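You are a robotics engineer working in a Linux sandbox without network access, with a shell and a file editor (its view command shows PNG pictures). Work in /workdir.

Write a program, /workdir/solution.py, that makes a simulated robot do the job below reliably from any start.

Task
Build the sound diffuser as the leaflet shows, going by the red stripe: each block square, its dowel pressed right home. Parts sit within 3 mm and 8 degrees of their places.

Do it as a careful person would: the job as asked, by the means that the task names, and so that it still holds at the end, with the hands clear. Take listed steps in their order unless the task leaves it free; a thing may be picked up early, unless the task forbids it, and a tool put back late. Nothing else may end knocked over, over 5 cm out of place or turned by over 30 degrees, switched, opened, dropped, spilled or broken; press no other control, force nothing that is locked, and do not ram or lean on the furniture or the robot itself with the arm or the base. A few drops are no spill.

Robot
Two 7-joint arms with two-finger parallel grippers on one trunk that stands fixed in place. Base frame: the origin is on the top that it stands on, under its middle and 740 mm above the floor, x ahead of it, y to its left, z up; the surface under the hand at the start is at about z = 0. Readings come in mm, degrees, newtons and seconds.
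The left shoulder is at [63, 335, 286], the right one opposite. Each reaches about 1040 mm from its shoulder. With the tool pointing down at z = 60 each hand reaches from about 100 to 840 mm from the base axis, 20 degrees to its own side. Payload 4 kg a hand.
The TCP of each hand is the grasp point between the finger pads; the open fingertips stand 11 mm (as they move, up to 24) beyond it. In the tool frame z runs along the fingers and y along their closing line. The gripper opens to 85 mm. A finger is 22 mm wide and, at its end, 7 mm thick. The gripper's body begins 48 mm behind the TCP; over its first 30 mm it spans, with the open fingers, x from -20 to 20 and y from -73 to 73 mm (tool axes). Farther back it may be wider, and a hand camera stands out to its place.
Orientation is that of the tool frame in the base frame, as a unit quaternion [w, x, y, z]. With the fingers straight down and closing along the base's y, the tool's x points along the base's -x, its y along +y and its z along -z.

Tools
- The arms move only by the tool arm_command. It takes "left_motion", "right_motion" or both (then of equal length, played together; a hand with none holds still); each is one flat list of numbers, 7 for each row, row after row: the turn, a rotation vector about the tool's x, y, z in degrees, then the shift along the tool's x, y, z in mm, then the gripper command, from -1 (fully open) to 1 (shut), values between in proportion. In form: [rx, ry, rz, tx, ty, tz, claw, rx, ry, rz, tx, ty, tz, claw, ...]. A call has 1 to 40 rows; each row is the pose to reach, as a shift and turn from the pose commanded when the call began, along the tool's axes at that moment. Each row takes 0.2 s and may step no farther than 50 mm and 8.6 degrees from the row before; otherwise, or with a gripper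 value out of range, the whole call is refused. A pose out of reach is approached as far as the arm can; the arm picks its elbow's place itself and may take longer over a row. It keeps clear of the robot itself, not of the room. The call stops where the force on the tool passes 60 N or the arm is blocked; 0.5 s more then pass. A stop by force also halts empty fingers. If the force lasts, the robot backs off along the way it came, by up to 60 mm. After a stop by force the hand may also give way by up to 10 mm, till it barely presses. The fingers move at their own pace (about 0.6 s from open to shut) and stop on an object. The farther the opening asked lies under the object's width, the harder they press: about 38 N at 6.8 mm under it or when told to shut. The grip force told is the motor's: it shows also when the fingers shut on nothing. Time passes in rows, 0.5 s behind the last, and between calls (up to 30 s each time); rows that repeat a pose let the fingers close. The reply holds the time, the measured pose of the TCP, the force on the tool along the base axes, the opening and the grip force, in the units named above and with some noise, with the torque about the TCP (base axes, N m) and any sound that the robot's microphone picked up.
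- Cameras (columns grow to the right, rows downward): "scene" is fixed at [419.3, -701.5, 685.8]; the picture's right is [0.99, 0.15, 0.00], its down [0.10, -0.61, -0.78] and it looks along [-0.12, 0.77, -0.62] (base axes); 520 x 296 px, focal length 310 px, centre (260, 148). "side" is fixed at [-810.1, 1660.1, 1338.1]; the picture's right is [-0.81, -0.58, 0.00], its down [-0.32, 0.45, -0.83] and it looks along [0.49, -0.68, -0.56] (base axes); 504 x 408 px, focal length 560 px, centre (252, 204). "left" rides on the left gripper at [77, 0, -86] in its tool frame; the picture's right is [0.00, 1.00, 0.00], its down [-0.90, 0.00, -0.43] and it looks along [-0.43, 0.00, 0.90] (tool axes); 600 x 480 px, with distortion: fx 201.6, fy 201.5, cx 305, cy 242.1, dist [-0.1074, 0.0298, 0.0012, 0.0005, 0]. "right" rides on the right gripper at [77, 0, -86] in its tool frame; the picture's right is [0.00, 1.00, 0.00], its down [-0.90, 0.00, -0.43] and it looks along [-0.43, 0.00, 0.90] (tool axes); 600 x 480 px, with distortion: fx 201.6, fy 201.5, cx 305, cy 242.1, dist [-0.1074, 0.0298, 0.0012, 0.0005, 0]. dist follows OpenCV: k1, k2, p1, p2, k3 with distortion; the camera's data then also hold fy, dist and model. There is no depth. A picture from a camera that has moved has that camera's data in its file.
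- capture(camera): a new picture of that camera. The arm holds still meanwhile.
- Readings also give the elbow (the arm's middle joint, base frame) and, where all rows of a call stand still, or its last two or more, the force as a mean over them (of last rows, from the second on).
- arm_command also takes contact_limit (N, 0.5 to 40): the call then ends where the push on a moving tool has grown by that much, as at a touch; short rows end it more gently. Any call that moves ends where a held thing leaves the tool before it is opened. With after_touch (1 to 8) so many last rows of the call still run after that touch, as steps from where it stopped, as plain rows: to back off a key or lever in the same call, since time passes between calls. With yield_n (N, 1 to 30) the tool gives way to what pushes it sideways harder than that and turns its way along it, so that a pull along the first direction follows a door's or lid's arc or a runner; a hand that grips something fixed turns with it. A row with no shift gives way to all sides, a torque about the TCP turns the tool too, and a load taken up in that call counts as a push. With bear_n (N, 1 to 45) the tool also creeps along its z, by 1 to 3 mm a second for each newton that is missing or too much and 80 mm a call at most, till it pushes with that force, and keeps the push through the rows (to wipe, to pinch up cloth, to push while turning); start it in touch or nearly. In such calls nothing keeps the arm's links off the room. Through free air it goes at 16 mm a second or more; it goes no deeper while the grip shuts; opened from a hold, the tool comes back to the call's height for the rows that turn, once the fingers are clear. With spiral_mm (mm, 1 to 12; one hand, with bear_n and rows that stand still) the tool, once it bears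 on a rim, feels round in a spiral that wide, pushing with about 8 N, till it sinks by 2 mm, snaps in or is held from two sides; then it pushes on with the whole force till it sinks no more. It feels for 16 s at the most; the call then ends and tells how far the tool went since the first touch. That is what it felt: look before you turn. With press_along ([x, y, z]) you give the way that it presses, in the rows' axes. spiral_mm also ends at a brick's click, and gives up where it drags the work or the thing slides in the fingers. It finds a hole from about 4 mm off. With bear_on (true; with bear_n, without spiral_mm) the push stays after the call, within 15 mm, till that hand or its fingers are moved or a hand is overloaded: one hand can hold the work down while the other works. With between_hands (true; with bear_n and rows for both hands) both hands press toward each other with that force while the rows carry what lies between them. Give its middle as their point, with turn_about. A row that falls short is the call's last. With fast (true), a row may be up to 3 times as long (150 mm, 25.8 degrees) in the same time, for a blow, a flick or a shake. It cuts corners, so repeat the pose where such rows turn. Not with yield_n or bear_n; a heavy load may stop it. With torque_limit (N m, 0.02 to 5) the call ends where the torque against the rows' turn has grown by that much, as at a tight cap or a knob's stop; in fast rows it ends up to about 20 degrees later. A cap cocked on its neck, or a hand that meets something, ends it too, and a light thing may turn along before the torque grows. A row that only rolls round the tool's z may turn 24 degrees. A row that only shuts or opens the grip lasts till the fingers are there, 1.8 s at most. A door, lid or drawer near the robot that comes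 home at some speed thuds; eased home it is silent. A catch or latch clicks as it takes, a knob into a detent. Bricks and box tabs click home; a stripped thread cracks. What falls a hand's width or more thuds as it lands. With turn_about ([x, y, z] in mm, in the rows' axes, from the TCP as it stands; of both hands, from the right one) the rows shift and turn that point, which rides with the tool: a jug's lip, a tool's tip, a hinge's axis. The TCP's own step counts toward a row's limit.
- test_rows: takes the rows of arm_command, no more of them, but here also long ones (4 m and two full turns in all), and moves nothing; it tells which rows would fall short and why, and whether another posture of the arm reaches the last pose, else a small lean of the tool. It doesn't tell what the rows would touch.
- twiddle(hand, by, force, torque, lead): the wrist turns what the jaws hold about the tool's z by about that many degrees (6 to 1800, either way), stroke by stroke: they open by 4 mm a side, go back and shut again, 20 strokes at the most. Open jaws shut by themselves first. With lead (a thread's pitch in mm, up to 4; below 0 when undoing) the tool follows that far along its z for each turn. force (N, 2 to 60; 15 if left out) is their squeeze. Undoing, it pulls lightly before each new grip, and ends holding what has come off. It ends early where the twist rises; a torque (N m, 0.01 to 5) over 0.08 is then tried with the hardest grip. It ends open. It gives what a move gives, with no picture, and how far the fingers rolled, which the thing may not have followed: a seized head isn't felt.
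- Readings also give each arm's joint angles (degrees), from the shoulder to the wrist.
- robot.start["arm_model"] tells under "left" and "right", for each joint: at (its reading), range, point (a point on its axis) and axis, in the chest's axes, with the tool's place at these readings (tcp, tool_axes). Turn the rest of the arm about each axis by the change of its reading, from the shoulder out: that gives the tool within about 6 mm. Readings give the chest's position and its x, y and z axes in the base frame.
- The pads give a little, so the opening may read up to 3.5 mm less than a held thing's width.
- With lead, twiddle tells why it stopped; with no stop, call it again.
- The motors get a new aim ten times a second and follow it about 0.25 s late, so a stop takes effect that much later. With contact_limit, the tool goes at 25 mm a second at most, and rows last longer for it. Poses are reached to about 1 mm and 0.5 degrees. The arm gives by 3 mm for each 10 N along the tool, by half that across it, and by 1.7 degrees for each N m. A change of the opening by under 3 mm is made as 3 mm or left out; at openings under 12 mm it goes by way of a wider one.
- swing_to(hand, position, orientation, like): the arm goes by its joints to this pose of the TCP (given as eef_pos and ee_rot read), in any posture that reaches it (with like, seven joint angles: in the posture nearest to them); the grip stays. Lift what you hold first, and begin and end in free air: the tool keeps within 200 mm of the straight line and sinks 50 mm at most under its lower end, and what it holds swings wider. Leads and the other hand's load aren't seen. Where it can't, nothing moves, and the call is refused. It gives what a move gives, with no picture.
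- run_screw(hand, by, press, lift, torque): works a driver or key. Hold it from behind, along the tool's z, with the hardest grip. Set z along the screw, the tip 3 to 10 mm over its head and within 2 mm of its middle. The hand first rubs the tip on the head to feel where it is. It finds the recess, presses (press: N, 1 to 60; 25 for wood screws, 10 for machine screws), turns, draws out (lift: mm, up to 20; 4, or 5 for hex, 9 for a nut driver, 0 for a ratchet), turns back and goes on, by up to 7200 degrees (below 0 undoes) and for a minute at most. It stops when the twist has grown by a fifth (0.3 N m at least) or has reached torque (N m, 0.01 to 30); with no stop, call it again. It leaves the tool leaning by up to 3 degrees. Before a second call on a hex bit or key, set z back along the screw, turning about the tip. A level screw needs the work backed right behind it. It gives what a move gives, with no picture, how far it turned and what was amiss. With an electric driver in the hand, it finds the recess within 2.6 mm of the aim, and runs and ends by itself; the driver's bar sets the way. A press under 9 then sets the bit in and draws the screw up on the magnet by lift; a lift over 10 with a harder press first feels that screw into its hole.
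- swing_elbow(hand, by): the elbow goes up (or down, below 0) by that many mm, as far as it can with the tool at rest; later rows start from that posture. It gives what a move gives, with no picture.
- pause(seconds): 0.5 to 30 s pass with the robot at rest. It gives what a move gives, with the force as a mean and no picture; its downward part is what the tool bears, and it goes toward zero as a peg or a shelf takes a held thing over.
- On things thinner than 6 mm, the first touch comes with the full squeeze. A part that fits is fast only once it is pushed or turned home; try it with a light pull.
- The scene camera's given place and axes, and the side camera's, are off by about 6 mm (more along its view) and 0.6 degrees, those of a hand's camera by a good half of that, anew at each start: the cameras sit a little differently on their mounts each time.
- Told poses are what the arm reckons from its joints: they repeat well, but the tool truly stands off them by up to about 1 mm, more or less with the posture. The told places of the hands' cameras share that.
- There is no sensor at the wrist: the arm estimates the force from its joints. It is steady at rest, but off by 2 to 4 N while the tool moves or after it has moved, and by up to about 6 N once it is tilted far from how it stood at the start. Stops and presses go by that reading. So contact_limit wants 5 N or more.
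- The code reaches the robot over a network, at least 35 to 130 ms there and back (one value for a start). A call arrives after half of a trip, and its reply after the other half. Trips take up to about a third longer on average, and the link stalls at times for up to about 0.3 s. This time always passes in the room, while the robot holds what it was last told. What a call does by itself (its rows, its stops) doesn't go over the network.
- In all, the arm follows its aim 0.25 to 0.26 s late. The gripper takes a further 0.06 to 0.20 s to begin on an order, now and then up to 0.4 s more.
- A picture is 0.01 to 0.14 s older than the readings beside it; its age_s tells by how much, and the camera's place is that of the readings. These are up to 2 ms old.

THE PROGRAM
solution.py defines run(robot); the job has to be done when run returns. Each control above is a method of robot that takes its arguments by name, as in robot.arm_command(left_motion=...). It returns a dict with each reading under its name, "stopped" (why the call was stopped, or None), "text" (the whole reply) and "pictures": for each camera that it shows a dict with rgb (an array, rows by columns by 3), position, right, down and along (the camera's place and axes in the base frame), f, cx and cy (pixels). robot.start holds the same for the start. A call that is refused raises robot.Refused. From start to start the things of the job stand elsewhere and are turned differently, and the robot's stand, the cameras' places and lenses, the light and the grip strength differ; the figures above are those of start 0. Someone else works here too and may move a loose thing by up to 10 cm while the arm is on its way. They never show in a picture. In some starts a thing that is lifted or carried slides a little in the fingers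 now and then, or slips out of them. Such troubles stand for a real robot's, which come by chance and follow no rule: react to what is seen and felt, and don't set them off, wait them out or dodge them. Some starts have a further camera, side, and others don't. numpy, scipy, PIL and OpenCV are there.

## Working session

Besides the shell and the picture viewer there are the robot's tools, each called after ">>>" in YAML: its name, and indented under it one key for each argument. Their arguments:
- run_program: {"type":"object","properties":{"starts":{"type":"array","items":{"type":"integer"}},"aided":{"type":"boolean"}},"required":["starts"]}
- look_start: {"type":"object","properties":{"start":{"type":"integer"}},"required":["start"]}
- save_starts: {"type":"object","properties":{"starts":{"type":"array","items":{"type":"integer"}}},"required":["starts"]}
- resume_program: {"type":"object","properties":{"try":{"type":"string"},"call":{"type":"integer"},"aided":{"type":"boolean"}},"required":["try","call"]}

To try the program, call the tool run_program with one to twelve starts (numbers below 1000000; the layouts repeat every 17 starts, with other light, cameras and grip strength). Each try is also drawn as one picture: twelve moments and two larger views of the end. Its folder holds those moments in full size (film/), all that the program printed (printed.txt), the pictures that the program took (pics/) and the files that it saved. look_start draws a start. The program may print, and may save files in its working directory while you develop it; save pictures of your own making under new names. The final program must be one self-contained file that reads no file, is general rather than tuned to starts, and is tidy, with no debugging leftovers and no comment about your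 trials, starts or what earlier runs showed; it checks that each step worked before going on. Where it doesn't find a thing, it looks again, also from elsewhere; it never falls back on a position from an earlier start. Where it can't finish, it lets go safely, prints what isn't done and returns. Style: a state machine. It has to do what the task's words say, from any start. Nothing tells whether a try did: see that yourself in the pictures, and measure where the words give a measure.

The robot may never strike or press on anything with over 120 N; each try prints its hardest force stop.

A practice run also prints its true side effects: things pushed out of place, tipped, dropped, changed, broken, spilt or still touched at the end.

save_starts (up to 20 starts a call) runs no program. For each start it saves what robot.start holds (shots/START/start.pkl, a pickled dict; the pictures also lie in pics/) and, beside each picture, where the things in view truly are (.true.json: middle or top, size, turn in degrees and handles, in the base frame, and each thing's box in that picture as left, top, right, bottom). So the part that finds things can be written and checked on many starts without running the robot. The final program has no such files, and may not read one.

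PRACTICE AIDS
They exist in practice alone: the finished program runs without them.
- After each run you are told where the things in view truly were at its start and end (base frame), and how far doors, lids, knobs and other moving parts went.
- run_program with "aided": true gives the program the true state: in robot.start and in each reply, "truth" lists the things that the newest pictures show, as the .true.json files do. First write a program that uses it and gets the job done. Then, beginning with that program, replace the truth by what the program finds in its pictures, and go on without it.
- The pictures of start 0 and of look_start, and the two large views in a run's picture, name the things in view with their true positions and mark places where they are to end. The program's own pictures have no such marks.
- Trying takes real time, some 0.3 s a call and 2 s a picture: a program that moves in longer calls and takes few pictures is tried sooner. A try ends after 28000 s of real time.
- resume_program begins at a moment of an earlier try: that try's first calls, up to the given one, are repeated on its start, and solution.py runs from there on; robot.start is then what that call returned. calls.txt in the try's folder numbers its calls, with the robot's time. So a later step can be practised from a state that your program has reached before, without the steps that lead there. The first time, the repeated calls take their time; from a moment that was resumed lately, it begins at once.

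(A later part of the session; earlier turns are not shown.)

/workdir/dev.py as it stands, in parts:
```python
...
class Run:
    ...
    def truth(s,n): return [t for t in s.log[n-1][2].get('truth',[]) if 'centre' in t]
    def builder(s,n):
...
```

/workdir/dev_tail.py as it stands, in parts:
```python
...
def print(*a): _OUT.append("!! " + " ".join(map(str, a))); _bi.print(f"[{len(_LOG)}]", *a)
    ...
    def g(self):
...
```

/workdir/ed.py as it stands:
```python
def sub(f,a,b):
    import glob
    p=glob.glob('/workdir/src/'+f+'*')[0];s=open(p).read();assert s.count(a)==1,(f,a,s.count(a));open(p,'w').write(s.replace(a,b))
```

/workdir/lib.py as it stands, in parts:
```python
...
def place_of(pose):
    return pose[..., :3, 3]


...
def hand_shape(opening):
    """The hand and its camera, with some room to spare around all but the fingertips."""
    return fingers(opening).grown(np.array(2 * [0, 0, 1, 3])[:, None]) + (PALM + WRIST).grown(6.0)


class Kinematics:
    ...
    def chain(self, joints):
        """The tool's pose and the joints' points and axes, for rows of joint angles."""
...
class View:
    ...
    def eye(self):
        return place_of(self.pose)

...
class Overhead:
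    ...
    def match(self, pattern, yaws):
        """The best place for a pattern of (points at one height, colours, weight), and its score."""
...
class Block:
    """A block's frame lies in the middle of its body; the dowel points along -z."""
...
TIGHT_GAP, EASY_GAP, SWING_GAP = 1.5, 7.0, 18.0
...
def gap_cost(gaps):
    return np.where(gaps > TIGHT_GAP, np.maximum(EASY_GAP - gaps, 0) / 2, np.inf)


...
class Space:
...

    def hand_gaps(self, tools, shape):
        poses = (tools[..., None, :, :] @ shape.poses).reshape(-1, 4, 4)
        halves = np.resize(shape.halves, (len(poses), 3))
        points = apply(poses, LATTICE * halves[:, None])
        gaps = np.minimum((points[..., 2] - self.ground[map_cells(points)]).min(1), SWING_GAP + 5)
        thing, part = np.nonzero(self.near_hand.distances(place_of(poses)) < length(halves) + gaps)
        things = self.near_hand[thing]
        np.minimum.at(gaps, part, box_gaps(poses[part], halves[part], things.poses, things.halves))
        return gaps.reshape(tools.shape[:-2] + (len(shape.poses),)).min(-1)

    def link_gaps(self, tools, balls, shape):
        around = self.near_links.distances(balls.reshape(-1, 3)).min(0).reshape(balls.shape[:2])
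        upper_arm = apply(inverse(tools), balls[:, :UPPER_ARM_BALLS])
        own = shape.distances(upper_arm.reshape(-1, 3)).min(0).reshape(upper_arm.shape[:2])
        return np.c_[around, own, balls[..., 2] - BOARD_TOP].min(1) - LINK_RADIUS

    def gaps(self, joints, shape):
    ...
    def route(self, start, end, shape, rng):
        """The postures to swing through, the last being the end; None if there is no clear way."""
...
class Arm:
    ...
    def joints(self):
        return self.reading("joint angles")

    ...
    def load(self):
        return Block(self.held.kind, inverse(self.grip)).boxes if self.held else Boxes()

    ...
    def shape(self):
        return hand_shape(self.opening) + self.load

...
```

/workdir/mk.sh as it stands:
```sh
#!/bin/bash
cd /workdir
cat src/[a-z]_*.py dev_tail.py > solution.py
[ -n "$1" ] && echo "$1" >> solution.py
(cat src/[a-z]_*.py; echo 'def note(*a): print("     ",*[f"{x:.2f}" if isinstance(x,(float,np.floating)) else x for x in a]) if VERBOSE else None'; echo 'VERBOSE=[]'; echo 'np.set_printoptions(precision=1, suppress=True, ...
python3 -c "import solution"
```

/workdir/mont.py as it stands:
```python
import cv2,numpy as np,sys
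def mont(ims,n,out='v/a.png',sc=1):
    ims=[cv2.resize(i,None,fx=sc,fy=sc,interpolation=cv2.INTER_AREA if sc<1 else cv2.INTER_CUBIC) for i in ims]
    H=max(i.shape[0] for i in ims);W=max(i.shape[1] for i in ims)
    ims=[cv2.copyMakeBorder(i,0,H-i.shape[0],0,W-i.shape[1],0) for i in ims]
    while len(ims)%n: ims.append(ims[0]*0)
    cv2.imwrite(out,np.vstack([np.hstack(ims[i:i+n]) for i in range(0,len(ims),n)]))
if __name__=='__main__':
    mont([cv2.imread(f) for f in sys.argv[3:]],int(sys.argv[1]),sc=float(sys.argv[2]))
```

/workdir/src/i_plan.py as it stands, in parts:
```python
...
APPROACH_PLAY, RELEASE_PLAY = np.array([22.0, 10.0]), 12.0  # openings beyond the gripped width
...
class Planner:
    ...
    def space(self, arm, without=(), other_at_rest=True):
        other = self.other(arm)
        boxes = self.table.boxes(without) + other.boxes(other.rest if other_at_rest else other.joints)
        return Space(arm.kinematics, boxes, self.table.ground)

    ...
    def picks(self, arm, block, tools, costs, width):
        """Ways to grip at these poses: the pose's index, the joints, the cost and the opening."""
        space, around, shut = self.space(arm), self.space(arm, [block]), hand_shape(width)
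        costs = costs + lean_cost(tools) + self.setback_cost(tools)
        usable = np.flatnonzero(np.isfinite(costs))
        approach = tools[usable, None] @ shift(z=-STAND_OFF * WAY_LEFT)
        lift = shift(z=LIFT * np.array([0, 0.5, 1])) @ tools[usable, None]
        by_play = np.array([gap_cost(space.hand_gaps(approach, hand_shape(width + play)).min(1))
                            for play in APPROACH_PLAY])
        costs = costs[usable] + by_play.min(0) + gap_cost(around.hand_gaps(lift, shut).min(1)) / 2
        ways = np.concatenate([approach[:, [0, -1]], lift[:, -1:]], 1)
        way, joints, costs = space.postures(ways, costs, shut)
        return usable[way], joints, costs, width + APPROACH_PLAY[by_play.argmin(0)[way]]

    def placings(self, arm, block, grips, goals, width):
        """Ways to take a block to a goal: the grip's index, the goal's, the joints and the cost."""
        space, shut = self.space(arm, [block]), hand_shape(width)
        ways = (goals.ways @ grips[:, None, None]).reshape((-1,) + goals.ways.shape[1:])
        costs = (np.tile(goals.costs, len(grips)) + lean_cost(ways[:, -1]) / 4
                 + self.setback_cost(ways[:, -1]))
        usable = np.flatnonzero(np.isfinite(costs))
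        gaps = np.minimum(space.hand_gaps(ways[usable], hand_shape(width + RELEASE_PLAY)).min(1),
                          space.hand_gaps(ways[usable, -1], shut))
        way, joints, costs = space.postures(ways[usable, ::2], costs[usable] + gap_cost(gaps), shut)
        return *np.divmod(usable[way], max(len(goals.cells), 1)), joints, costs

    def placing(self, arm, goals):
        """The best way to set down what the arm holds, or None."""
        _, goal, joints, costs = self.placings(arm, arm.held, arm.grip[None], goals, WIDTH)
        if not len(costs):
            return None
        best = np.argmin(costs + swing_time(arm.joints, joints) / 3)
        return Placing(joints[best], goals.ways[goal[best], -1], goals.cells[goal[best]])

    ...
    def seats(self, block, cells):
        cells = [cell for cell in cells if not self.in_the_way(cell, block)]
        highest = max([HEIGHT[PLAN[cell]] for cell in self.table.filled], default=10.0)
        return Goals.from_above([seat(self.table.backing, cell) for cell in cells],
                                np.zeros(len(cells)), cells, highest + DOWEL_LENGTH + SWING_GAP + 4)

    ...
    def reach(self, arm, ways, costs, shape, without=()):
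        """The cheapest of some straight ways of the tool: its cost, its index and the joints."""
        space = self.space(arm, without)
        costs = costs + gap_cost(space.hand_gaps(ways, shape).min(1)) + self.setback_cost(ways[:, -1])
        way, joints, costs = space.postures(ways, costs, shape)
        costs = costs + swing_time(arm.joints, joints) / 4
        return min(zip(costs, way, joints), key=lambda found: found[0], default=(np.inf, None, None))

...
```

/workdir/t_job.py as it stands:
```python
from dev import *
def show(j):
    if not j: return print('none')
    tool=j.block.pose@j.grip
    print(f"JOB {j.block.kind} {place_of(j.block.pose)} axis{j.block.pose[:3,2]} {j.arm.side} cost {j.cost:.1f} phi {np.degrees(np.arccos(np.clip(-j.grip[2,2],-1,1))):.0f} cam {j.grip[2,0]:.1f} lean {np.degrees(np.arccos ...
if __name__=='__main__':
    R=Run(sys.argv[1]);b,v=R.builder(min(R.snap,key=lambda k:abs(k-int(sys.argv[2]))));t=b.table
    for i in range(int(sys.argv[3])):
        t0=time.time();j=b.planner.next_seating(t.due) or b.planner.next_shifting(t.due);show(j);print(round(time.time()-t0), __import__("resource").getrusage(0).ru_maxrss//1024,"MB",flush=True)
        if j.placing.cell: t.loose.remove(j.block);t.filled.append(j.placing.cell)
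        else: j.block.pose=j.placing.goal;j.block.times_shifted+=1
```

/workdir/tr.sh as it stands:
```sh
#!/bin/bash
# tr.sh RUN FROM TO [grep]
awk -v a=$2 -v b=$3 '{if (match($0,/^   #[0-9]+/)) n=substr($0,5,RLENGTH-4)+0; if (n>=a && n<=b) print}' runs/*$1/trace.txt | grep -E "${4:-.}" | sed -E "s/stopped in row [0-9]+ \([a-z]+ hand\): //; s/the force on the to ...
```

```bash
cd /workdir && free -m; cat /sys/fs/cgroup/memory.max 2>/dev/null; (ulimit -v 2000000; timeout 550 python3 t_job.py 011_start16 187 4 2>&1 | tail -n 30)
```

```text
               total        used        free      shared  buff/cache   available
Mem:            3987         236        3854          13          39        3750
Swap:              0           0           0
JOB long [ 313.4 -107.7   66.6] axis[ 0. -0.  1.] right cost 0.4 phi 0 cam 0.0 lean 0 open 62.0 -> (3, 1)
6 287 MB
JOB long [373.9  69.6  65.1] axis[-0. -0.  1.] right cost 1.5 phi 0 cam 0.0 lean 0 open 62.0 -> (1, 2)
4 287 MB
Traceback (most recent call last):
  File "/workdir/t_job.py", line 9, in <module>
    t0=time.time();j=b.planner.next_seating(t.due) or b.planner.next_shifting(t.due);show(j);print(round(time.time()-t0), __import__("resource").getrusage(0).ru_maxrss//1024,"MB",flush=True)
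                                                      ~~~~~~~~~~~~~~~~~~~~~~~^^^^^^^
  File "/workdir/lib.py", line 1716, in next_shifting
    or self.best_job(block, dowel_grips(block.kind), self.tugs(block)))
                                                     ~~~~~~~~~^^^^^^^
  File "/workdir/lib.py", line 1690, in tugs
    costs = self.ease(block, ways[:, -1], shifting_grips(block.kind)) + to_spots / 100
            ~~~~~~~~~^^^^^^^^^^^^^^^^^^^^^^^^^^^^^^^^^^^^^^^^^^^^^^^^
  File "/workdir/lib.py", line 1645, in ease
    tool, _, costs, _ = Planner(table, self.arms).picks(
                        ~~~~~~~~~~~~~~~~~~~~~~~~~~~~~~~^
  File "/workdir/lib.py", line 1569, in picks
    by_play = np.array([gap_cost(space.hand_gaps(approach, hand_shape(width + play)).min(1))
                                 ~~~~~~~~~~~~~~~^^^^^^^^^^^^^^^^^^^^^^^^^^^^^^^^^^^^
  File "/workdir/lib.py", line 1209, in hand_gaps
    points = apply(poses, LATTICE * halves[:, None])
  File "/workdir/lib.py", line 115, in apply
    return points @ np.swapaxes(pose[..., :3, :3], -1, -2) + pose[..., None, :3, 3]
           ~~~~~~~~~~~~~~~~~~~~~~~~~~~~~~~~~~~~~~~~~~~~~~~~^~~~~~~~~~~~~~~~~~~~~~~~
numpy._core._exceptions._ArrayMemoryError: Unable to allocate 562. MiB for an array with shape (910000, 27, 3) and data type float64
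```

```bash
cd /workdir && cat ed.py; cat > /tmp/e1.py <<'EOF'
from ed import sub
sub('g_', '''    def hand_gaps(self, tools, shape):
        poses = (tools[..., None, :, :] @ shape.poses).reshape(-1, 4, 4)
''', '''    def hand_gaps(self, tools, shape):
        batches = np.array_split(tools.reshape(-1, 4, 4), tools.size // 4000 + 1)
        gaps = [self.batch_gaps(batch, shape) for batch in batches]
        return np.concatenate(gaps).reshape(tools.shape[:-2])

    def least_gaps(self, ways, shape):
        """The narrowest gap along each way; a way is given up as soon as it proves too tight."""
        gaps = np.full(len(ways), np.inf)
        for tools in np.swapaxes(ways, 0, 1)[::-1]:
            clear = gaps > TIGHT_GAP
            gaps[clear] = np.minimum(gaps[clear], self.hand_gaps(tools[clear], shape))
        return gaps

    def batch_gaps(self, tools, shape):
        poses = (tools[:, None] @ shape.poses).reshape(-1, 4, 4)
''')
sub('g_', "return gaps.reshape(tools.shape[:-2] + (len(shape.poses),)).min(-1)", "return gaps.reshape(-1, len(shape.poses)).min(1)")
sub('i_', "space.hand_gaps(approach, hand_shape(width + play)).min(1)", "space.least_gaps(approach, hand_shape(width + play))")
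sub('i_', '''        costs = costs[usable] + by_play.min(0) + gap_cost(around.hand_gaps(lift, shut).min(1)) / 2
''', '''        costs = costs[usable] + by_play.min(0)
        clear = np.isfinite(costs)
        costs[clear] += gap_cost(around.least_gaps(lift[clear], shut)) / 2
''')
sub('i_', '''        gaps = np.minimum(space.hand_gaps(ways[usable], hand_shape(width + RELEASE_PLAY)).min(1),
                          space.hand_gaps(ways[usable, -1], shut))
''', '''        gaps = np.minimum(space.least_gaps(ways[usable], hand_shape(width + RELEASE_PLAY)),
                          space.hand_gaps(ways[usable, -1], shut))
''')
sub('i_', "gap_cost(space.hand_gaps(ways, shape).min(1))", "gap_cost(space.least_gaps(ways, shape))")
EOF
PYTHONPATH=. python3 /tmp/e1.py && ./mk.sh && (ulimit -v 2000000; timeout 550 python3 t_job.py 011_start16 187 7 2>&1 | tail -n 30)
```

```text
def sub(f,a,b):
    import glob
    p=glob.glob('/workdir/src/'+f+'*')[0];s=open(p).read();assert s.count(a)==1,(f,a,s.count(a));open(p,'w').write(s.replace(a,b))
JOB long [ 313.4 -107.7   66.6] axis[ 0. -0.  1.] right cost 0.4 phi 0 cam 0.0 lean 0 open 62.0 -> (3, 1)
5 257 MB
JOB long [373.9  69.6  65.1] axis[-0. -0.  1.] right cost 1.5 phi 0 cam 0.0 lean 0 open 62.0 -> (1, 2)
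3 266 MB
JOB long [ 419.2 -205.8   20.3] axis[ 0.2  1.  -0. ] right cost 10.9 phi 90 cam -1.0 lean 4 open 18.0 -> (array([ 374.2, -205.8,   20.3]), array([ 0.2,  1. , -0. ]))
5 271 MB
JOB long [ 374.2 -205.8   20.3] axis[ 0.2  1.  -0. ] right cost 10.8 phi 105 cam -1.0 lean 37 open 50.0 -> (array([ 360., -340.,   40.]), array([0., 1., 0.]))
2 271 MB
JOB long [ 360. -340.   40.] axis[0. 1. 0.] left cost 9.8 phi 45 cam -0.7 lean 45 open 62.0 -> (2, 0)
0 271 MB
JOB tall [395.3 311.   29.9] axis[0.2 1.  0.2] left cost 6.6 phi 45 cam -0.7 lean 35 open 62.0 -> (2, 2)
1 271 MB
JOB tall [ 406.1 -564.6   18.7] axis[ 0.1 -1.   0. ] right cost 5.2 phi 90 cam 1.0 lean 0 open 62.0 -> (array([ 480., -460.,   20.]), array([-0., -1.,  0.]))
3 528 MB
```

```bash
cd /workdir && ./tr.sh 011_start4 0 600 'JOB|!!'; ./tr.sh 011_start4 318 356 '#|!!' | grep -v pic
```

```text
JOB short [ 201.1 -287.3 34.4] axis[0. 0. 1.] left cost 3.9 phi 0 cam 0.0 lean 1 open 62.0 -> (0, 0)
JOB short [ 95.1 221.8 29.7] axis[ 0. -0. 1.] left cost 5.1 phi 45 cam -0.7 lean 46 open 62.0 -> (3, 2)
JOB short [ 154.1 -384.7 26.5] axis[-0.5 -0. 0.9] right cost 9.0 phi 45 cam -0.7 lean 36 open 62.0 -> (1, 1)
JOB medium [205.6 120.9 49.7] axis[ 0. -0. 1.] right cost 1.8 phi 0 cam 0.0 lean 0 open 62.0 -> (2, 1)
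!! carry: the right arm fell short: stopped (right hand): the held thing left the tool
JOB medium [ 288.8 -331. 48.7] axis[0. 0. 1.] right cost 2.9 phi 15 cam -0.3 lean 15 open 62.0 -> (2, 1)
JOB medium [191.4 45.9 21.4] axis[-0.9 -0.4 0. ] right cost 6.5 phi 90 cam -1.0 lean 0 open 62.0 -> [364. 136. 40.]
JOB medium [363. 136.5 40.5] axis[ 0. -1. 0.] right cost 6.7 phi 45 cam 0.7 lean 45 open 62.0 -> (0, 1)
JOB long [ 371. -274.9 63.2] axis[-0. 0. 1.] right cost 1.7 phi 0 cam 0.0 lean 0 open 62.0 -> (3, 1)
JOB long [290.9 170.5 65.8] axis[-0. 0. 1.] right cost 1.8 phi 0 cam 0.0 lean 0 open 62.0 -> (2, 0)
JOB long [482.7 204. 19.1] axis[ 0.8 0.7 -0. ] left cost 7.6 phi 45 cam -0.7 lean 45 open 62.0 -> (1, 2)
JOB tall [291.2 342.3 26.3] axis[-0. 1. 0.1] left cost 8.0 phi 45 cam 0.7 lean 39 open 62.0 -> (1, 0)
!! carry: swing_to was refused: it found no way there; nothing moved
!! carry: swing_to was refused: it found no way there; nothing moved
JOB tall [358.4 201.4 40. ] axis[ 0.5 -0.9 -0. ] left cost 5.7 phi 45 cam 0.7 lean 45 open 62.0 -> (1, 0)
JOB tall [312.3 173.6 39.7] axis[ 0.5 -0.9 -0. ] left cost 5.2 phi 45 cam 0.7 lean 45 open 62.0 -> (1, 0)
JOB tall [311.7 174.2 39.6] axis[ 0.5 -0.9 -0. ] left cost 5.8 phi 60 cam 0.9 lean 30 open 62.0 -> (1, 0)
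JOB tall [308.1 177.7 40.8] axis[ 0.5 -0.9 -0. ] left cost 6.1 phi 60 cam 0.9 lean 31 open 62.0 -> (1, 0)
!! carry: swing_to was refused: it found no way there; nothing moved
!! carry: swing_to was refused: it found no way there; nothing moved
!! carry: swing_to was refused: it found no way there; nothing moved
 #318 l <15 [343.0, -66.5, 281.8] F[-1.1, 0.8, -2.7] o40.0 err[0.5 0.4 0. ] 0.00
== carry t=663 #318
 #319 swing l [268.7, -116.3, 297.6] F[2.1, -0.1, -1.8] o40.0 3.3 
 #320 swing l [268.2, -76.9, 262.1] F[1.9, -3.1, -1.5] o40.0 2.8 
== align t=669 #320
 #323 l <8 [268.7, -75.8, 239.1] F[2.9, -2.3, -1.8] o40.0 err[ 0.3 -0.5 0.2] 0.27
 #326 l <15 [267.9, -76.0, 275.4] F[2.3, -2.2, -3.1] o40.0 err[-0.8 -0.2 0.1] 0.00
== carry t=676 #326
!! carry: swing_to was refused: it found no way there; nothing moved
== recover t=676 #326
== survey t=676 #326
 #327 swing l [259.5, 140.4, 320.2] F[-0.2, -0.3, -1.8] o40.0 6.1 
 #330 swing l [379.7, 289.8, 329.7] F[-0.3, -0.5, -2.5] o40.0 9.7 
 #333 swing l [199.5, 540.0, 319.7] F[1.4, -1.0, -2.4] o40.0 3.5 
 #336 swing l [280.2, 520.4, 329.7] F[-0.9, -0.4, -2.3] o40.0 0.6 
 #339 swing r [259.6, -139.9, 320.3] F[-0.6, 0.6, 1.0] o52.0 5.8 
 #340 r [259.7, -140.0, 320.3] F[-0.6, 0.5, 0.9] o85.2 
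 #343 swing r [380.2, -290.1, 329.7] F[0.6, -0.1, -0.2] o85.2 9.9 
 #346 swing r [199.8, -540.1, 320.1] F[1.9, 0.6, -0.2] o85.2 2.7 
 #349 swing r [280.0, -519.4, 330.0] F[0.1, -0.1, -0.1] o85.2 0.4 
== carry t=724 #351
 #352 swing l [453.5, 309.8, 363.9] F[0.1, 0.2, -2.2] o40.0 3.4 
!! carry: swing_to was refused: it found no way there; nothing moved
== recover t=728 #352
== survey t=728 #352
 #353 swing l [260.1, 140.4, 320.0] F[1.0, 0.8, -1.8] o40.0 2.1 
 #356 swing l [380.1, 290.1, 330.1] F[0.0, -1.1, -1.8] o40.0 13.1 
```

```bash
cd /workdir && ./tr.sh 011_start4 288 326 '.' | grep -v -E "pic|confirm"; echo; ./tr.sh 011_start4 376 506 '==|grip|close|JOB'
```

```text
 grip 35.58 [-0.4 0. -0.1 -0.1 0.2 0. ]
 backing 0.91 [(2, 4), (49, 49)] [301.8 -80.2 20.1] -56.15
== insert t=604 #288
 #289 l <8 [335.9, -31.7, 128.0] F[2.5, -2.6, -1.6] o40.0 err[-0.6 0.8 -0.3] 0.25
 #290 l {'bear_n': 10.0} [336.7, -32.3, 115.4] F[1.4, -2.3, 7.6] o40.0 
 rise 5.13
 #291 l {'bear_n': 23.0} [336.2, -32.8, 109.9] F[0.3, -0.5, 22.0] o40.0 snap 
 rise -0.31
 #292 l [335.9, -32.8, 109.9] F[1.8, -2.7, 7.5] o40.0 err[-0.3 0. -8. ] 0.28
 #293 l [335.9, -32.8, 109.9] F[2.0, -1.8, -0.3] o52.0 
 #294 l <15 [336.4, -32.2, 154.1] F[1.4, -2.3, -0.1] o52.0 err[ 0.5 0.6 -3.8] 0.55
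== check t=619 #294
 backing 0.91 [(0, 2), (51, 51)] [302. -80.2 20.3] -56.19
 seated 0.96 [-0. 0.9 0.4 -0.6 -0.1 0.4]
== choose t=620 #296
JOB tall [291.2 342.3 26.3] axis[-0. 1. 0.1] left cost 8.0 phi 45 cam 0.7 lean 39 open 62.0 -> (1, 0)
== approach t=620 #296
 #297 swing l [289.0, 444.7, 104.1] F[1.7, -1.7, -0.4] o52.0 1.4 
 #298 l [288.8, 444.7, 104.1] F[1.7, -1.5, -0.5] o62.0 
 close tall 0.91 0.92 [-0.5 -0.6 -0.2 -0.1 0.1 -0.8]
== grip t=628 #300
 #301 l <8 [290.0, 399.8, 49.3] F[0.2, 0.4, -0.4] o62.0 err[ 0.3 -0.2 -0. ] 0.21
 #302 l [289.9, 399.7, 49.4] F[0.5, 0.3, -0.1] o40.0 
 #303 l <15 [289.6, 399.9, 84.7] F[0.4, -0.6, -2.8] o40.0 err[-0.3 0.2 -0.7] 0.15
 grip 18.61 [ 4.2 -0.4 -0.9 0.2 -3.5 0. ]
== carry t=637 #305
 #306 swing l [370.3, 52.7, 266.0] F[1.3, -1.7, -2.4] o40.0 2.2 
 #307 swing l [269.3, -76.1, 264.8] F[2.1, -0.9, -1.3] o40.0 0.8 
== align t=647 #307
 grip 15.37 [ 1.7 -0.1 2.6 -0. -1.1 -0.1]
 backing 0.76 [(0, 0), (15, 15)] [302.2 -80.6 20. ] -56.69
 #310 l <8 [268.1, -75.6, 239.1] F[2.2, -2.1, -1.0] o40.0 err[-0.4 -0.1 0.4] 0.13
 grip 10.95 [ 2.9 0.3 16.7 -0.2 4.9 0.1]
 backing 0.80 [(0, 0), (13, 13)] [301.9 -80.7 20. ] -56.62
 #313 l <15 [268.0, -75.7, 274.4] F[1.8, -2.2, -2.7] o40.0 err[-0.2 -0.1 -0.7] 0.20
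== carry t=654 #313
 #314 swing l [259.2, -132.8, 304.3] F[1.2, -1.7, -2.6] o40.0 3.6 
 #315 swing l [342.4, -66.8, 245.8] F[-0.8, -0.2, -2.2] o40.0 1.8 
== align t=659 #315
 grip 9.15 [ -3.8 -0. -16.6 0. -2. -0. ]
 backing 0.74 [(0, 0), (17, 21)] [301.8 -80.5 20. ] -56.29
 #318 l <15 [343.0, -66.5, 281.8] F[-1.1, 0.8, -2.7] o40.0 err[0.5 0.4 0. ] 0.00
== carry t=663 #318
 #319 swing l [268.7, -116.3, 297.6] F[2.1, -0.1, -1.8] o40.0 3.3 
 #320 swing l [268.2, -76.9, 262.1] F[1.9, -3.1, -1.5] o40.0 2.8 
== align t=669 #320
 grip 14.77 [ 1.9 -0.3 -0.4 0.1 -2.4 -0.1]
 backing 0.76 [(0, 0), (15, 15)] [302. -80.3 20. ] -56.60
 #323 l <8 [268.7, -75.8, 239.1] F[2.9, -2.3, -1.8] o40.0 err[ 0.3 -0.5 0.2] 0.27
 grip 10.72 [ 1.4 0.1 11.5 -0.1 5.6 -0. ]
 backing 0.87 [(0, 0), (13, 13)] [301.6 -80.6 20. ] -56.59
 #326 l <15 [267.9, -76.0, 275.4] F[2.3, -2.2, -3.1] o40.0 err[-0.8 -0.2 0.1] 0.00
== carry t=676 #326
!! carry: swing_to was refused: it found no way there; nothing moved
== recover t=676 #326
== survey t=676 #326

== carry t=776 #376
== lay_down t=786 #377
 grip 12.52 [ -0.2 -0.2 -19.2 0.2 -6.1 -0.2]
 close tall 0.90 0.90 [-1.4 -0.3 -2.5 0.4 0.4 -0.1]
== choose t=797 #385
JOB tall [358.4 201.4 40. ] axis[ 0.5 -0.9 -0. ] left cost 5.7 phi 45 cam 0.7 lean 45 open 62.0 -> (1, 0)
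== approach t=797 #385
 close tall 0.94 0.94 [-0.4 -0. -0.3 0. 0.2 0.1]
== grip t=802 #389
 grip 16.04 [-2.3 -0.5 -1.2 0.3 2.7 -0.2]
== carry t=812 #394
== align t=819 #396
 grip 17.85 [-1.7 0. 3.1 -0. 2.2 -0. ]
 grip 17.86 [-1. -0.1 -0.2 0. 1.1 -0.1]
== insert t=823 #401
== align t=833 #403
 grip 18.60 [-0.3 -0. -0. 0. 0.3 -0.1]
 grip 15.72 [-2.4 -0.2 0. 0.1 2.4 -0.2]
== insert t=837 #408
== align t=846 #410
 grip 17.51 [ 0.1 -0. -0.3 0. -0.1 -0. ]
 grip 17.69 [ 0.6 0. 0.3 0. -0.6 -0.1]
== insert t=851 #415
== align t=860 #417
 grip 18.51 [ 0.3 0. -0.2 0. -0.3 -0. ]
 grip 18.37 [-0.3 0. 0.1 0. 0.3 -0. ]
== insert t=865 #422
== align t=874 #424
 grip 19.39 [ 0.5 0. -0.2 0. -0.6 -0. ]
 grip 18.31 [-2.3 -0. 0.5 0. 2.3 0.1]
== insert t=879 #429
== carry t=888 #431
== lay_down t=897 #433
 grip 13.10 [-0.9 0.2 -2.2 -0.1 0.4 -0.1]
 close tall 0.95 0.95 [-0.5 -0.5 -1.1 -0.3 0.1 -0.2]
== choose t=909 #441
JOB tall [312.3 173.6 39.7] axis[ 0.5 -0.9 -0. ] left cost 5.2 phi 45 cam 0.7 lean 45 open 62.0 -> (1, 0)
== approach t=909 #441
 close tall 0.96 0.96 [-0.1 0. -0.1 -0. 0. -0. ]
== grip t=914 #445
 grip 17.82 [ 3.2 -0.6 1.3 0.3 -2.8 -0.2]
== carry t=924 #450
== align t=932 #452
 grip 14.13 [ 5.6 0. 4.1 -0.1 -5.2 0.3]
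== carry t=936 #455
== lay_down t=946 #457
 grip 15.01 [-2.2 0. -3.8 0. 1.5 0. ]
 close tall 0.95 0.95 [-2.3 -0.7 -2.5 -0. 0.5 -0.2]
== choose t=958 #465
JOB tall [311.7 174.2 39.6] axis[ 0.5 -0.9 -0. ] left cost 5.8 phi 60 cam 0.9 lean 30 open 62.0 -> (1, 0)
== approach t=958 #465
 close tall 0.97 0.97 [-0.2 0.1 -0.2 0. 0.1 0.1]
== grip t=963 #469
 grip 26.73 [ 0.4 -0.5 0.4 0.3 -0.2 -0.2]
== carry t=972 #474
== align t=980 #476
 grip 11.09 [ 0.3 -0.1 11.2 -0. 7.1 -0. ]
== carry t=984 #479
== lay_down t=994 #481
 grip 7.72 [ 3. 0.1 4.3 -0. -0.7 0. ]
 close tall 0.64 0.67 [-6.9 1.3 -7.6 -0.2 -0.7 -6.2]
== choose t=1005 #489
JOB tall [308.1 177.7 40.8] axis[ 0.5 -0.9 -0. ] left cost 6.1 phi 60 cam 0.9 lean 31 open 62.0 -> (1, 0)
== approach t=1005 #489
 close tall 0.69 0.96 [-1.2 -1.7 -9.7 0. 0.1 6.2]
 close tall 0.96 0.96 [ 0.1 0. 0.1 0. 0.1 -0.1]
== grip t=1013 #496
 grip 17.90 [ 1.7 -0.6 -0.3 0.3 -1.2 -0.2]
== carry t=1022 #501
== align t=1030 #503
 grip 16.93 [ 4.5 -0. 4.8 -0. -3.8 0.1]
== carry t=1033 #506
== recover t=1033 #506
== survey t=1033 #506
```

```bash
cd /workdir && python3 dev.py 011_start4 full 301 306 309 317 322 325
```

```text
(no output)
```

View /workdir/v/a.png

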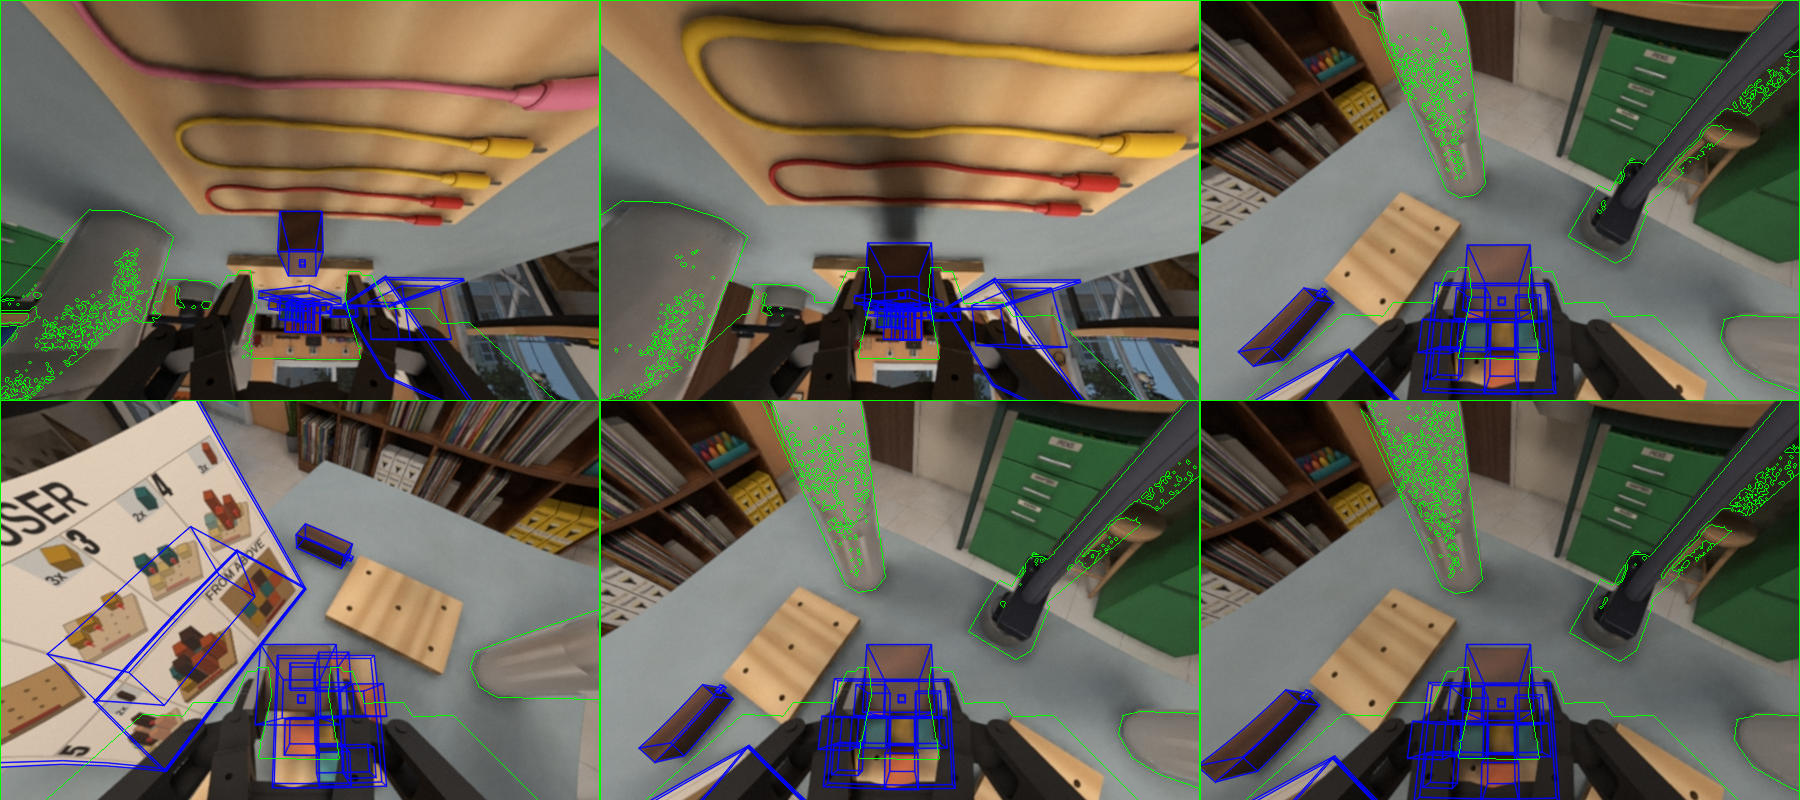

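```bash
cd /workdir && cat > summ.py <<'EOF'
import sys,re,glob
# one line per job
for d in sorted(sum([glob.glob(f'runs/{a}') for a in sys.argv[1:]],[])):
    print('==',d)
    line=''
    L=open(d+'/trace.txt').read().split('\n')
    for i,l in enumerate(L):
        if l.startswith('JOB'):
            if line: print(line)
            m=re.match(r'JOB (\w+) .* (left|right) cost (\S+) phi (\S+) cam (\S+) lean (\S+) open (\S+) -> (.*)',l)
            line=f"{m[1][:4]} {m[2][0]} c{m[3]} p{m[4]}{'+' if float(m[5])>0.1 else '-' if float(m[5])<-0.1 else ''} {m[8].replace(' ','') if m[8][0]=='(' else 'tug' if float(m[7])<35 else 'lay'} "+L[i+1].split()[-1]+':' if i+1<len(L) and L[i+1] else ''
        elif l.startswith('== insert'): line+=' I'
        elif l.startswith('== press'): line+=' PRESS'
        elif l.startswith('== lay_down'): line+=' L'
        elif l.strip().startswith('rise'): line+=f" {float(l.split()[1]):.1f}"+('*' if 'snap' in L[i-1] else '')
        elif l.strip().startswith('proud'): line+=f" proud{float(l.split()[1]):.1f}"+('*' if 'snap' in L[i-1] else '')
        elif l.strip().startswith('grip '):
            v=[float(x) for x in l[l.index('[')+1:l.index(']')].split()]
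            if max(map(abs,v))>3: line+=f" g({v[0]:.0f},{v[2]:.0f},{v[4]:.0f})"
        elif l.strip().startswith('seated'):
            v=[float(x) for x in l[l.index('[')+1:l.index(']')].split()]
            if float(l.split()[1])<0.7 or max(map(abs,v))>1.6: line+=f" seated{l.split()[1]}{v}"
        elif l.startswith('!!'): line+=' '+l[:70]
    print(line)
EOF
python3 summ.py '011_start[0123]' 011_start16
```

```text
== runs/011_start0
shor r c2.8 p0 (1,1) #47: I 5.6 -0.4*
shor l c3.4 p0 (3,2) #70: I 6.3 -1.0*
shor l c6.1 p30- (0,0) #97: I 6.7 -0.6*
medi l c1.7 p0 (2,1) #122: I 8.0 -0.4*
medi r c3.6 p15+ (0,1) #145: I 5.5 2.8 PRESS proud3.6 PRESS proud2.1 PRESS proud-0.3
long l c2.9 p15+ (2,0) #194: I 8.2 -0.6*
long l c2.6 p15- (1,2) #220: I 7.7 0.2*
long r c9.3 p60- (3,1) #243: I 6.1 0.2*
tall l c3.4 p15- (1,0) #267: I 6.5 -0.6*
tall r c8.1 p60- (2,2) #292: I 9.8 0.2* !! All ten blocks are home.
== runs/011_start1
shor r c2.5 p0 (3,2) #48: I 5.0 -1.8*
shor r c4.9 p30- (1,1) #75: I 6.6 -0.0*
shor l c4.8 p15+ (0,0) #100: I 6.1 2.5 PRESS proud-0.9*
medi l c2.6 p15- (0,1) #133: I 6.2 -0.5*
medi r c3.9 p15- (2,1) #155: I 6.4 -0.6*
long r c1.5 p0 (3,1) #182: I 11.3 -0.9*
long r c1.8 p0 (2,0) #205: I 5.4 -0.6*
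long r c5.6 p45- (1,2) #229: I 6.1 -0.3*
tall r c1.8 p0 (2,2) #252: I 5.1 -1.1*
tall r c8.4 p60+ (1,0) #275: I 4.4 -1.5* !! All ten blocks are home.
== runs/011_start16
shor r c2.2 p0 (3,2) #45: I 8.0 2.0*
shor r c4.6 p30- (0,0) #69: I 12.9 1.3*
shor r c8.6 p45- (1,1) #93: g(-3,2,-1) I 10.2 1.2*
medi r c1.6 p0 (2,1) #117: I 8.8 1.8*
medi r c2.9 p15- (0,1) #140: I 10.2 1.3*
long r c1.6 p0 (3,1) #163: I 8.1 1.9*

== runs/011_start2
shor r c2.2 p0 (0,0) #47: !! grip: the short block was not caught
shor r c5.1 p30- (3,2) #82: I 9.5 0.2*
shor r c8.6 p45- (0,0) #105: I 9.5 0.3*
shor r c6.4 p105- lay #129: L
shor r c8.4 p45- (1,1) #148: !! carry: the right arm fell short: stopped (right hand): the held thi
shor r c5.6 p90+ lay #187: L
shor l c7.2 p30- (1,1) #207: I 5.3 -0.2*
medi l c2.1 p15+ (2,1) #234: I 5.7 0.0*
medi l c2.3 p0 (0,1) #258: I 5.7 -0.4*
long l c1.6 p0 (2,0) #281: I 5.7 0.1*
long r c7.0 p45- (3,1) #305: I 8.3 -1.1*
long l c8.3 p60- (1,2) #330: I 5.8 -0.4*
tall r c3.1 p0 (2,2) #356: I 5.7 0.1*
tall l c7.9 p45+ (1,0) #380: g(-4,-7,2) I 12.0 0.2* !! All ten blocks are home.
== runs/011_start3
shor l c4.1 p15+ (3,2) #46: I 11.4 -3.4*
shor r c7.1 p45- (0,0) #71: I 6.8 -0.2*
shor r c6.0 p90- lay #97: g(-4,-1,2) L
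shor r c8.6 p45- (1,1) #116: I 11.4 -0.9*
medi r c2.2 p0 (0,1) #140: I 11.5 -0.8*
medi r c4.4 p0 (2,1) #163: I 6.0 -0.7*
long r c1.6 p0 (1,2) #188: g(2,-19,-0) I 6.0 2.0 PRESS proud2.9 PRESS proud1.3*
long r c2.1 p15- (3,1) #228: I 10.8 -1.2*
long r c2.2 p0 (2,0) #249: !! grip: the right hand met something as it drew back
long l c1.9 p0 (2,0) #284: I 4.9 -3.5*
tall r c2.8 p0 (1,0) #308: I 11.7 -1.8*
tall r c6.0 p105+ lay #333: L
tall l c8.3 p45+ (2,2) #351: I 12.6 -1.9* seated0.86[-2.4, 0.4, -0.3, -0.1, -0.2, -0.6] !! All ten blocks are home.
```

```bash
cd /workdir && cat > /tmp/t.py <<'EOF'
from dev import *
R=Run('011_start4')
for n,after,nxt in ((325,326,329),(351,352,355),(505,506,509)):
    b,v=R.builder(n)
    b.arm=a=b.arms[0]; k=R.snap[min(k for k in R.snap if k>=nxt-1)]
    a.held=Block('tall',np.eye(4)); a.grip=k['grip']; a.link.readings={**R.start,**R.log[after-1][2]}
    p=b.planner.placing(a,b.planner.seats(a.held,[(1,0)]))
    print('now',a.joints); print('to ',p.joints, place_of(a.kinematics.chain(p.joints[None])[0][0]), a.kinematics.chain(p.joints[None])[0][0][:3,2])
    r=b.planner.space(a,other_at_rest=False).route(a.joints,p.joints,a.shape,b.rng); print(r)
print(a.kinematics.limits.T)
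EOF
PYTHONPATH=. python3 /tmp/t.py; ./tr.sh 011_start0 160 194 '#|proud|rise|close|seated' | grep -v pic;  ./tr.sh 011_start3 249 260 '#|close' | grep -v pic
```

```text
 #160 r <8 [295.2, 236.2, 124.6] F[1.9, 1.2, -1.1] o40.0 err[-0.3 -0.4 -0.6] 0.37
== insert t=322 #162
 #163 r <8 [295.6, 234.8, 101.1] F[-0.1, 0.9, 0.0] o40.0 err[0.7 0.1 0.4] 0.26
 #164 r {'bear_n': 10.0} [295.4, 234.7, 88.2] F[-0.4, -3.5, 9.6] o40.0 
 rise 5.46
 #165 r {'bear_n': 23.0} [295.5, 238.2, 85.5] F[-3.7, -3.6, 22.1] o40.0 
 rise 2.78
 #166 r [295.4, 238.0, 85.5] F[-1.9, 0.7, 10.1] o40.0 err[-0.1 -0.2 -8.1] 0.27
 #167 r [295.5, 237.8, 85.5] F[1.2, 1.0, -0.3] o52.0 
 #168 r <15 [294.8, 234.8, 125.2] F[0.1, 1.2, 0.2] o52.0 err[-0.7 -3. -8.3] 0.59
== check t=335 #168
 close medium 0.91 0.91 [-1.3 0.4 1.7 -0.6 -0.9 0.2]
== choose t=336 #170
== press t=336 #170
 #171 swing r [295.6, 237.5, 143.9] F[0.9, 0.4, -1.2] o52.0 0.3 
 #172 r [295.6, 237.7, 143.8] F[0.9, 0.4, -1.1] o0.0 
 #173 r <8 [294.9, 238.0, 115.1] F[0.1, -0.7, -0.1] o0.0 err[-0.4 0.2 0.1] 0.20
 #174 r {'bear_n': 35.0} [297.9, 241.1, 108.2] F[-0.9, -6.9, 36.2] o0.0 
 proud 3.59
 #175 r <15 [295.3, 238.1, 118.3] F[-0.6, -0.9, -1.7] o0.0 err[ -2.6 -3. -25.9] 0.58
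 #176 r [295.2, 238.0, 118.3] F[-0.6, -0.9, -1.7] o62.0 
== check t=351 #176
 close medium 0.91 0.91 [-0. -0.2 -0.7 -0.6 0.1 0.1]
== choose t=352 #178
== press t=352 #178
 #179 swing r [295.1, 238.1, 143.2] F[-0.4, 0.2, -1.9] o62.0 0.9 
 #180 r [295.0, 238.2, 143.7] F[-0.2, 0.4, -1.7] o0.0 
 #181 r <8 [296.3, 237.6, 114.0] F[0.1, -0.7, -0.3] o0.0 err[ 0.8 -0.2 -0.3] 0.20
 #182 r {'bear_n': 35.0} [298.3, 240.1, 106.7] F[0.2, -7.6, 34.5] o0.0 
 proud 2.15
 #183 r <15 [295.9, 237.7, 117.2] F[-0.6, -1.3, -1.6] o0.0 snap err[ -2.4 -2.4 -25.5] 0.47
 #184 r [295.9, 237.6, 116.9] F[-0.6, -1.3, -1.6] o62.4 
== check t=365 #184
 close medium 0.93 0.91 [ 0. 0.4 -2.7 0.3 0.2 0.2]
== choose t=366 #186
== press t=366 #186
 #187 swing r [296.0, 237.6, 140.5] F[0.4, -0.2, -1.5] o62.4 1.7 
 #188 r [295.8, 237.6, 140.5] F[0.2, 0.4, -1.1] o0.0 
 #189 r <8 [295.8, 237.8, 111.6] F[0.3, -1.2, -1.0] o0.0 err[0.2 0.1 0. ] 0.08
 #190 r {'bear_n': 35.0} [295.5, 237.6, 104.2] F[-4.2, -12.8, 33.9] o0.0 
 proud -0.35
 #191 r <15 [295.4, 237.4, 116.9] F[0.5, 1.2, 0.3] o0.0 err[ -0.1 -0.2 -23.3] 0.41
 #192 r [295.4, 237.4, 116.7] F[0.5, 1.3, 0.3] o61.6 
== check t=379 #192
 seated 0.91 [-0.1 -0. 0.4 -0.1 0.2 0.2]
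== choose t=380 #194
== approach t=380 #194
== choose t=493 #249
== approach t=493 #249
 #250 swing r [289.7, 120.4, 178.1] F[0.6, -1.4, 0.9] o52.1 3.0 
 #251 r [290.0, 120.2, 178.3] F[0.5, -1.2, 0.8] o61.9 
 close long 0.69 0.75 [-2.2 -1.3 2.4 0.2 0. 1.5]
== grip t=503 #253
 #254 r <8 [289.2, 121.5, 111.3] F[0.5, 1.1, 2.3] o61.9 err[ 0.2 -0. 0.3] 0.33
 #255 r [289.1, 121.5, 111.5] F[0.6, 1.1, 2.0] o40.1 
 #256 r <15 [289.1, 121.9, 147.5] F[0.2, -0.8, -1.2] o18.0 the held thing left the tool
== recover t=511 #256
== survey t=511 #256
 #257 swing r [428.8, -52.8, 267.6] F[-0.2, -0.2, 1.7] o0.0 1.9 
 #258 swing r [279.1, -520.1, 330.0] F[1.2, 0.3, -0.5] o0.0 11.1 
 #259 swing l [259.8, 139.8, 320.1] F[1.8, 1.8, -2.6] o52.1 0.8 
 #260 l [259.9, 139.9, 320.1] F[1.8, 1.7, -2.4] o84.7 Traceback (most recent call last):
  File "/tmp/t.py", line 1, in <module>
    from dev import *
  File "/workdir/dev.py", line 2, in <module>
    from lib import *
  File "/workdir/lib.py", line 16, in <module>
    import cv2
ModuleNotFoundError: No module named 'cv2'
```

```bash
cd /workdir && cp /tmp/t.py t_ref.py && python3 t_ref.py; cat probe_base.py
```

```text
now [ 31.5  32.3  -4.3  89.7 -43.2  83.2 126.5]
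to  [ 11.5  12.3 -68.7 132.2 -87.9 -24.2  78.7] [249.1 -77.2 251.7] [ 0.4 -0.6 -0.7]
[[ 11.5  12.3 -68.7 132.2 -87.9 -24.2  78.7]]
now [-24.4  -1.4 -12.9 102.5 -20.3  63.4 128.8]
to  [ 11.7  12.4 -68.7 132.2 -87.9 -24.4  78.7] [248.7 -77.5 251.6] [ 0.4 -0.6 -0.7]
[[ 11.7  12.4 -68.7 132.2 -87.9 -24.4  78.7]]
now [ 34.   28.5  -2.8  88.2 -42.   83.8 121.7]
import numpy as np
from scipy.spatial.transform import Rotation as Ro
class P:
    def __init__(s,robot,side,near,claw=1): s.r=robot;s.s=side;s.x=robot.start;s.near=near;s.claw=claw;s.show('start')
    def R(s): return Ro.from_quat(np.roll(s.x[s.s+'_ee_rot'],-1)).as_matrix()
    def show(s,t):
        x=s.x;print(t,x['time'],x[s.s+'_eef_pos'],x[s.s+'_wrist_force'],x.get('heard') or '',(x['stopped'] or '')[30:50],[(t['centre'],t['tilt']) for t in x.get('truth',[]) if 'centre' in t and t['name'].endswith('block') and np.linalg.norm(np.subtract(t['centre'][:2],s.near))<15])
    def go(s,t,rows,**k):
        R=s.R();m=[]
        for r in rows:
            r=list(r)+[0]*(6-len(r));m+=[*(R.T@r[3:]),*(R.T@r[:3]),s.claw]
        if 'bear_n' in k: k['press_along']=(-R[2]).tolist()
        s.x=s.r.arm_command(**{s.s+'_motion':[float(v) for v in m]},**k);s.show(t)Traceback (most recent call last):
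  File "/workdir/t_ref.py", line 8, in <module>
    print('now',a.joints); print('to ',p.joints, place_of(a.kinematics.chain(p.joints[None])[0][0]), a.kinematics.chain(p.joints[None])[0][0][:3,2])
                                       ^^^^^^^^
AttributeError: 'NoneType' object has no attribute 'joints'
```

```bash
cd /workdir && cat > t_sw.py <<'EOF'
from dev import *
J=[];O=[]
for d in glob.glob('runs/0[01]*/log.pkl'):
    try: s,log,snap=pickle.load(open(d,'rb'))
    except Exception: continue
    for c,k,r in log:
        if c=='swing_to' and 'like' in k: J.append(k['like']);O.append(np.abs(np.array(k['like'])-r[k['hand']+'_joint angles']).max())
J=np.array(J);O=np.array(O);print(len(J));print(np.percentile(J,[0,1,5,50,95,99,100],axis=0));print(np.percentile(O,[50,90,99,100]))
print(J[(J[:,5]<15)|(J[:,3]>128)])
print(np.c_[J,O][O>18])
print(np.array(s['arm_model']['left']['range']).T)
EOF
python3 t_sw.py
```

```text
810
[[-113.2   -7.3  -34.7   29.  -100.2   17.  -151.6]
 [ -77.9   -7.3   -6.6   43.   -67.5   34.9 -139.1]
 [ -56.4   -7.2   -1.5   59.5  -28.2   42.9  -80.2]
 [  34.4   17.7    0.1  104.5    0.    76.    61.6]
 [  75.4   53.9    1.7  123.1   11.8   91.4  151.1]
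 [  90.2   66.6   33.8  128.1   53.1  103.8  151.1]
 [ 111.3   73.2   71.6  134.3   89.7  112.5  156. ]]
[ 1.9  8.4 13.6 42.3]
[[-13.    6.7   0.1 134.3  -0.2  38.9  20.4]
 [ 33.9  24.    0.1 129.5 -27.7  48.5 -26.9]
 [ 87.   39.7   0.1 132.5  67.7  56.    8.6]
 [-70.4  30.1   0.1 132.3 -12.5  53.   38.7]
 [111.3  15.8  71.6 132.  -99.9  22.4 101.2]
 [ 65.7  21.4  -0.  129.1  -0.8  29.6  62. ]
 [ 14.9  34.6   0.1 128.2 -55.2  53.6 -19.9]
 [-70.4  30.1   0.1 132.4 -12.5  52.8  38.8]
 [-70.6  30.1   0.1 132.4 -12.5  52.9  39. ]]
[[ 56.5  38.8  19.8  71.   10.7 109.7 -57.9  42.3]
 [ 70.8  28.6  -5.7  87.1  43.3  71.8 -80.1  35.2]]
[[-175. -126. -175.    2. -175. -117. -175.]
 [ 175.  126.  175.  145.  175.  117.  175.]]
```

```bash
cd /workdir && cat t_gset.py; python3 -c "
from dev import *
R=Run('011_start4');print(R.truth(312)[:3])"
```

```text
from dev import *
from multiprocessing import Pool
C=[]
for d in sorted(glob.glob('runs/008_*')+[d for p in sys.argv[1:] for d in glob.glob(f'runs/{p}_*')]):
    R=Run(os.path.basename(d))
    for n,k in R.snap.items():
        if not k['held'] or k['state']=='survey' or (abs(k['grip'][2,0])<.4 and n%4): continue
        b,v=R.builder(n);c=place_of(v.tool@inverse(k['grip']));T=[t for t in R.truth(n) if t['name']==k['held']+' block' and length(c-t['centre'])<30]
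        if T: C.append((d[5:],n,v,k,T[0]))
def do(a):
    i,P,s=a;lib.P[:]=P;d,n,v,k,t=C[i];rng=np.random.default_rng(i)
    g=k['grip']@from_vector(s*rng.uniform(-1,1,6)*(7,0,7,0,8,0))
    p=v.tool@inverse(find_grip(v,k['held'],g))@shift(z=-6.5)
    return (*(v.tool[:3,:3].T@(place_of(p)-t['centre']))[[0,2]],np.degrees(np.arccos(p[2,2]))-t['tilt'])
PS=eval(os.environ.get('PS','[lib.P]'))
with Pool(2) as pool:
  for P in PS:
    t0=time.time();E=np.array(pool.map(do,[(i,P,1) for i in range(len(C))]));bad=np.flatnonzero((np.abs(E)>(3,3,3)).any(1))
    print(P,len(C),np.median(E,0),np.sqrt((E**2).mean(0)),f'{(time.time()-t0)*2/len(C):.1f}s',[(C[i][0],C[i][1],E[i].round().astype(int).tolist()) for i in bad])
[{'name': 'diffuser backing', 'centre': [302.0, -81.0, 10.0], 'size': [208.0, 174.0, 20.0], 'yaw': -56.0, 'tilt': 0, 'foot_top_z': [0.0, 20.0]}, {'name': 'long block', 'centre': [278.0, -122.0, 59.0], 'size': [40.0, 40.0, 103.0], 'yaw': -56.0, 'tilt': 0, 'foot_top_z': [7.0, 110.0]}, {'name': 'tall block', 'centre': [250.0, -88.0, 174.0], 'size': [40.0, 40.0, 133.0], 'yaw': -147.0, 'tilt': 5, 'foot_top_z': [106.0, 242.0]}]
```

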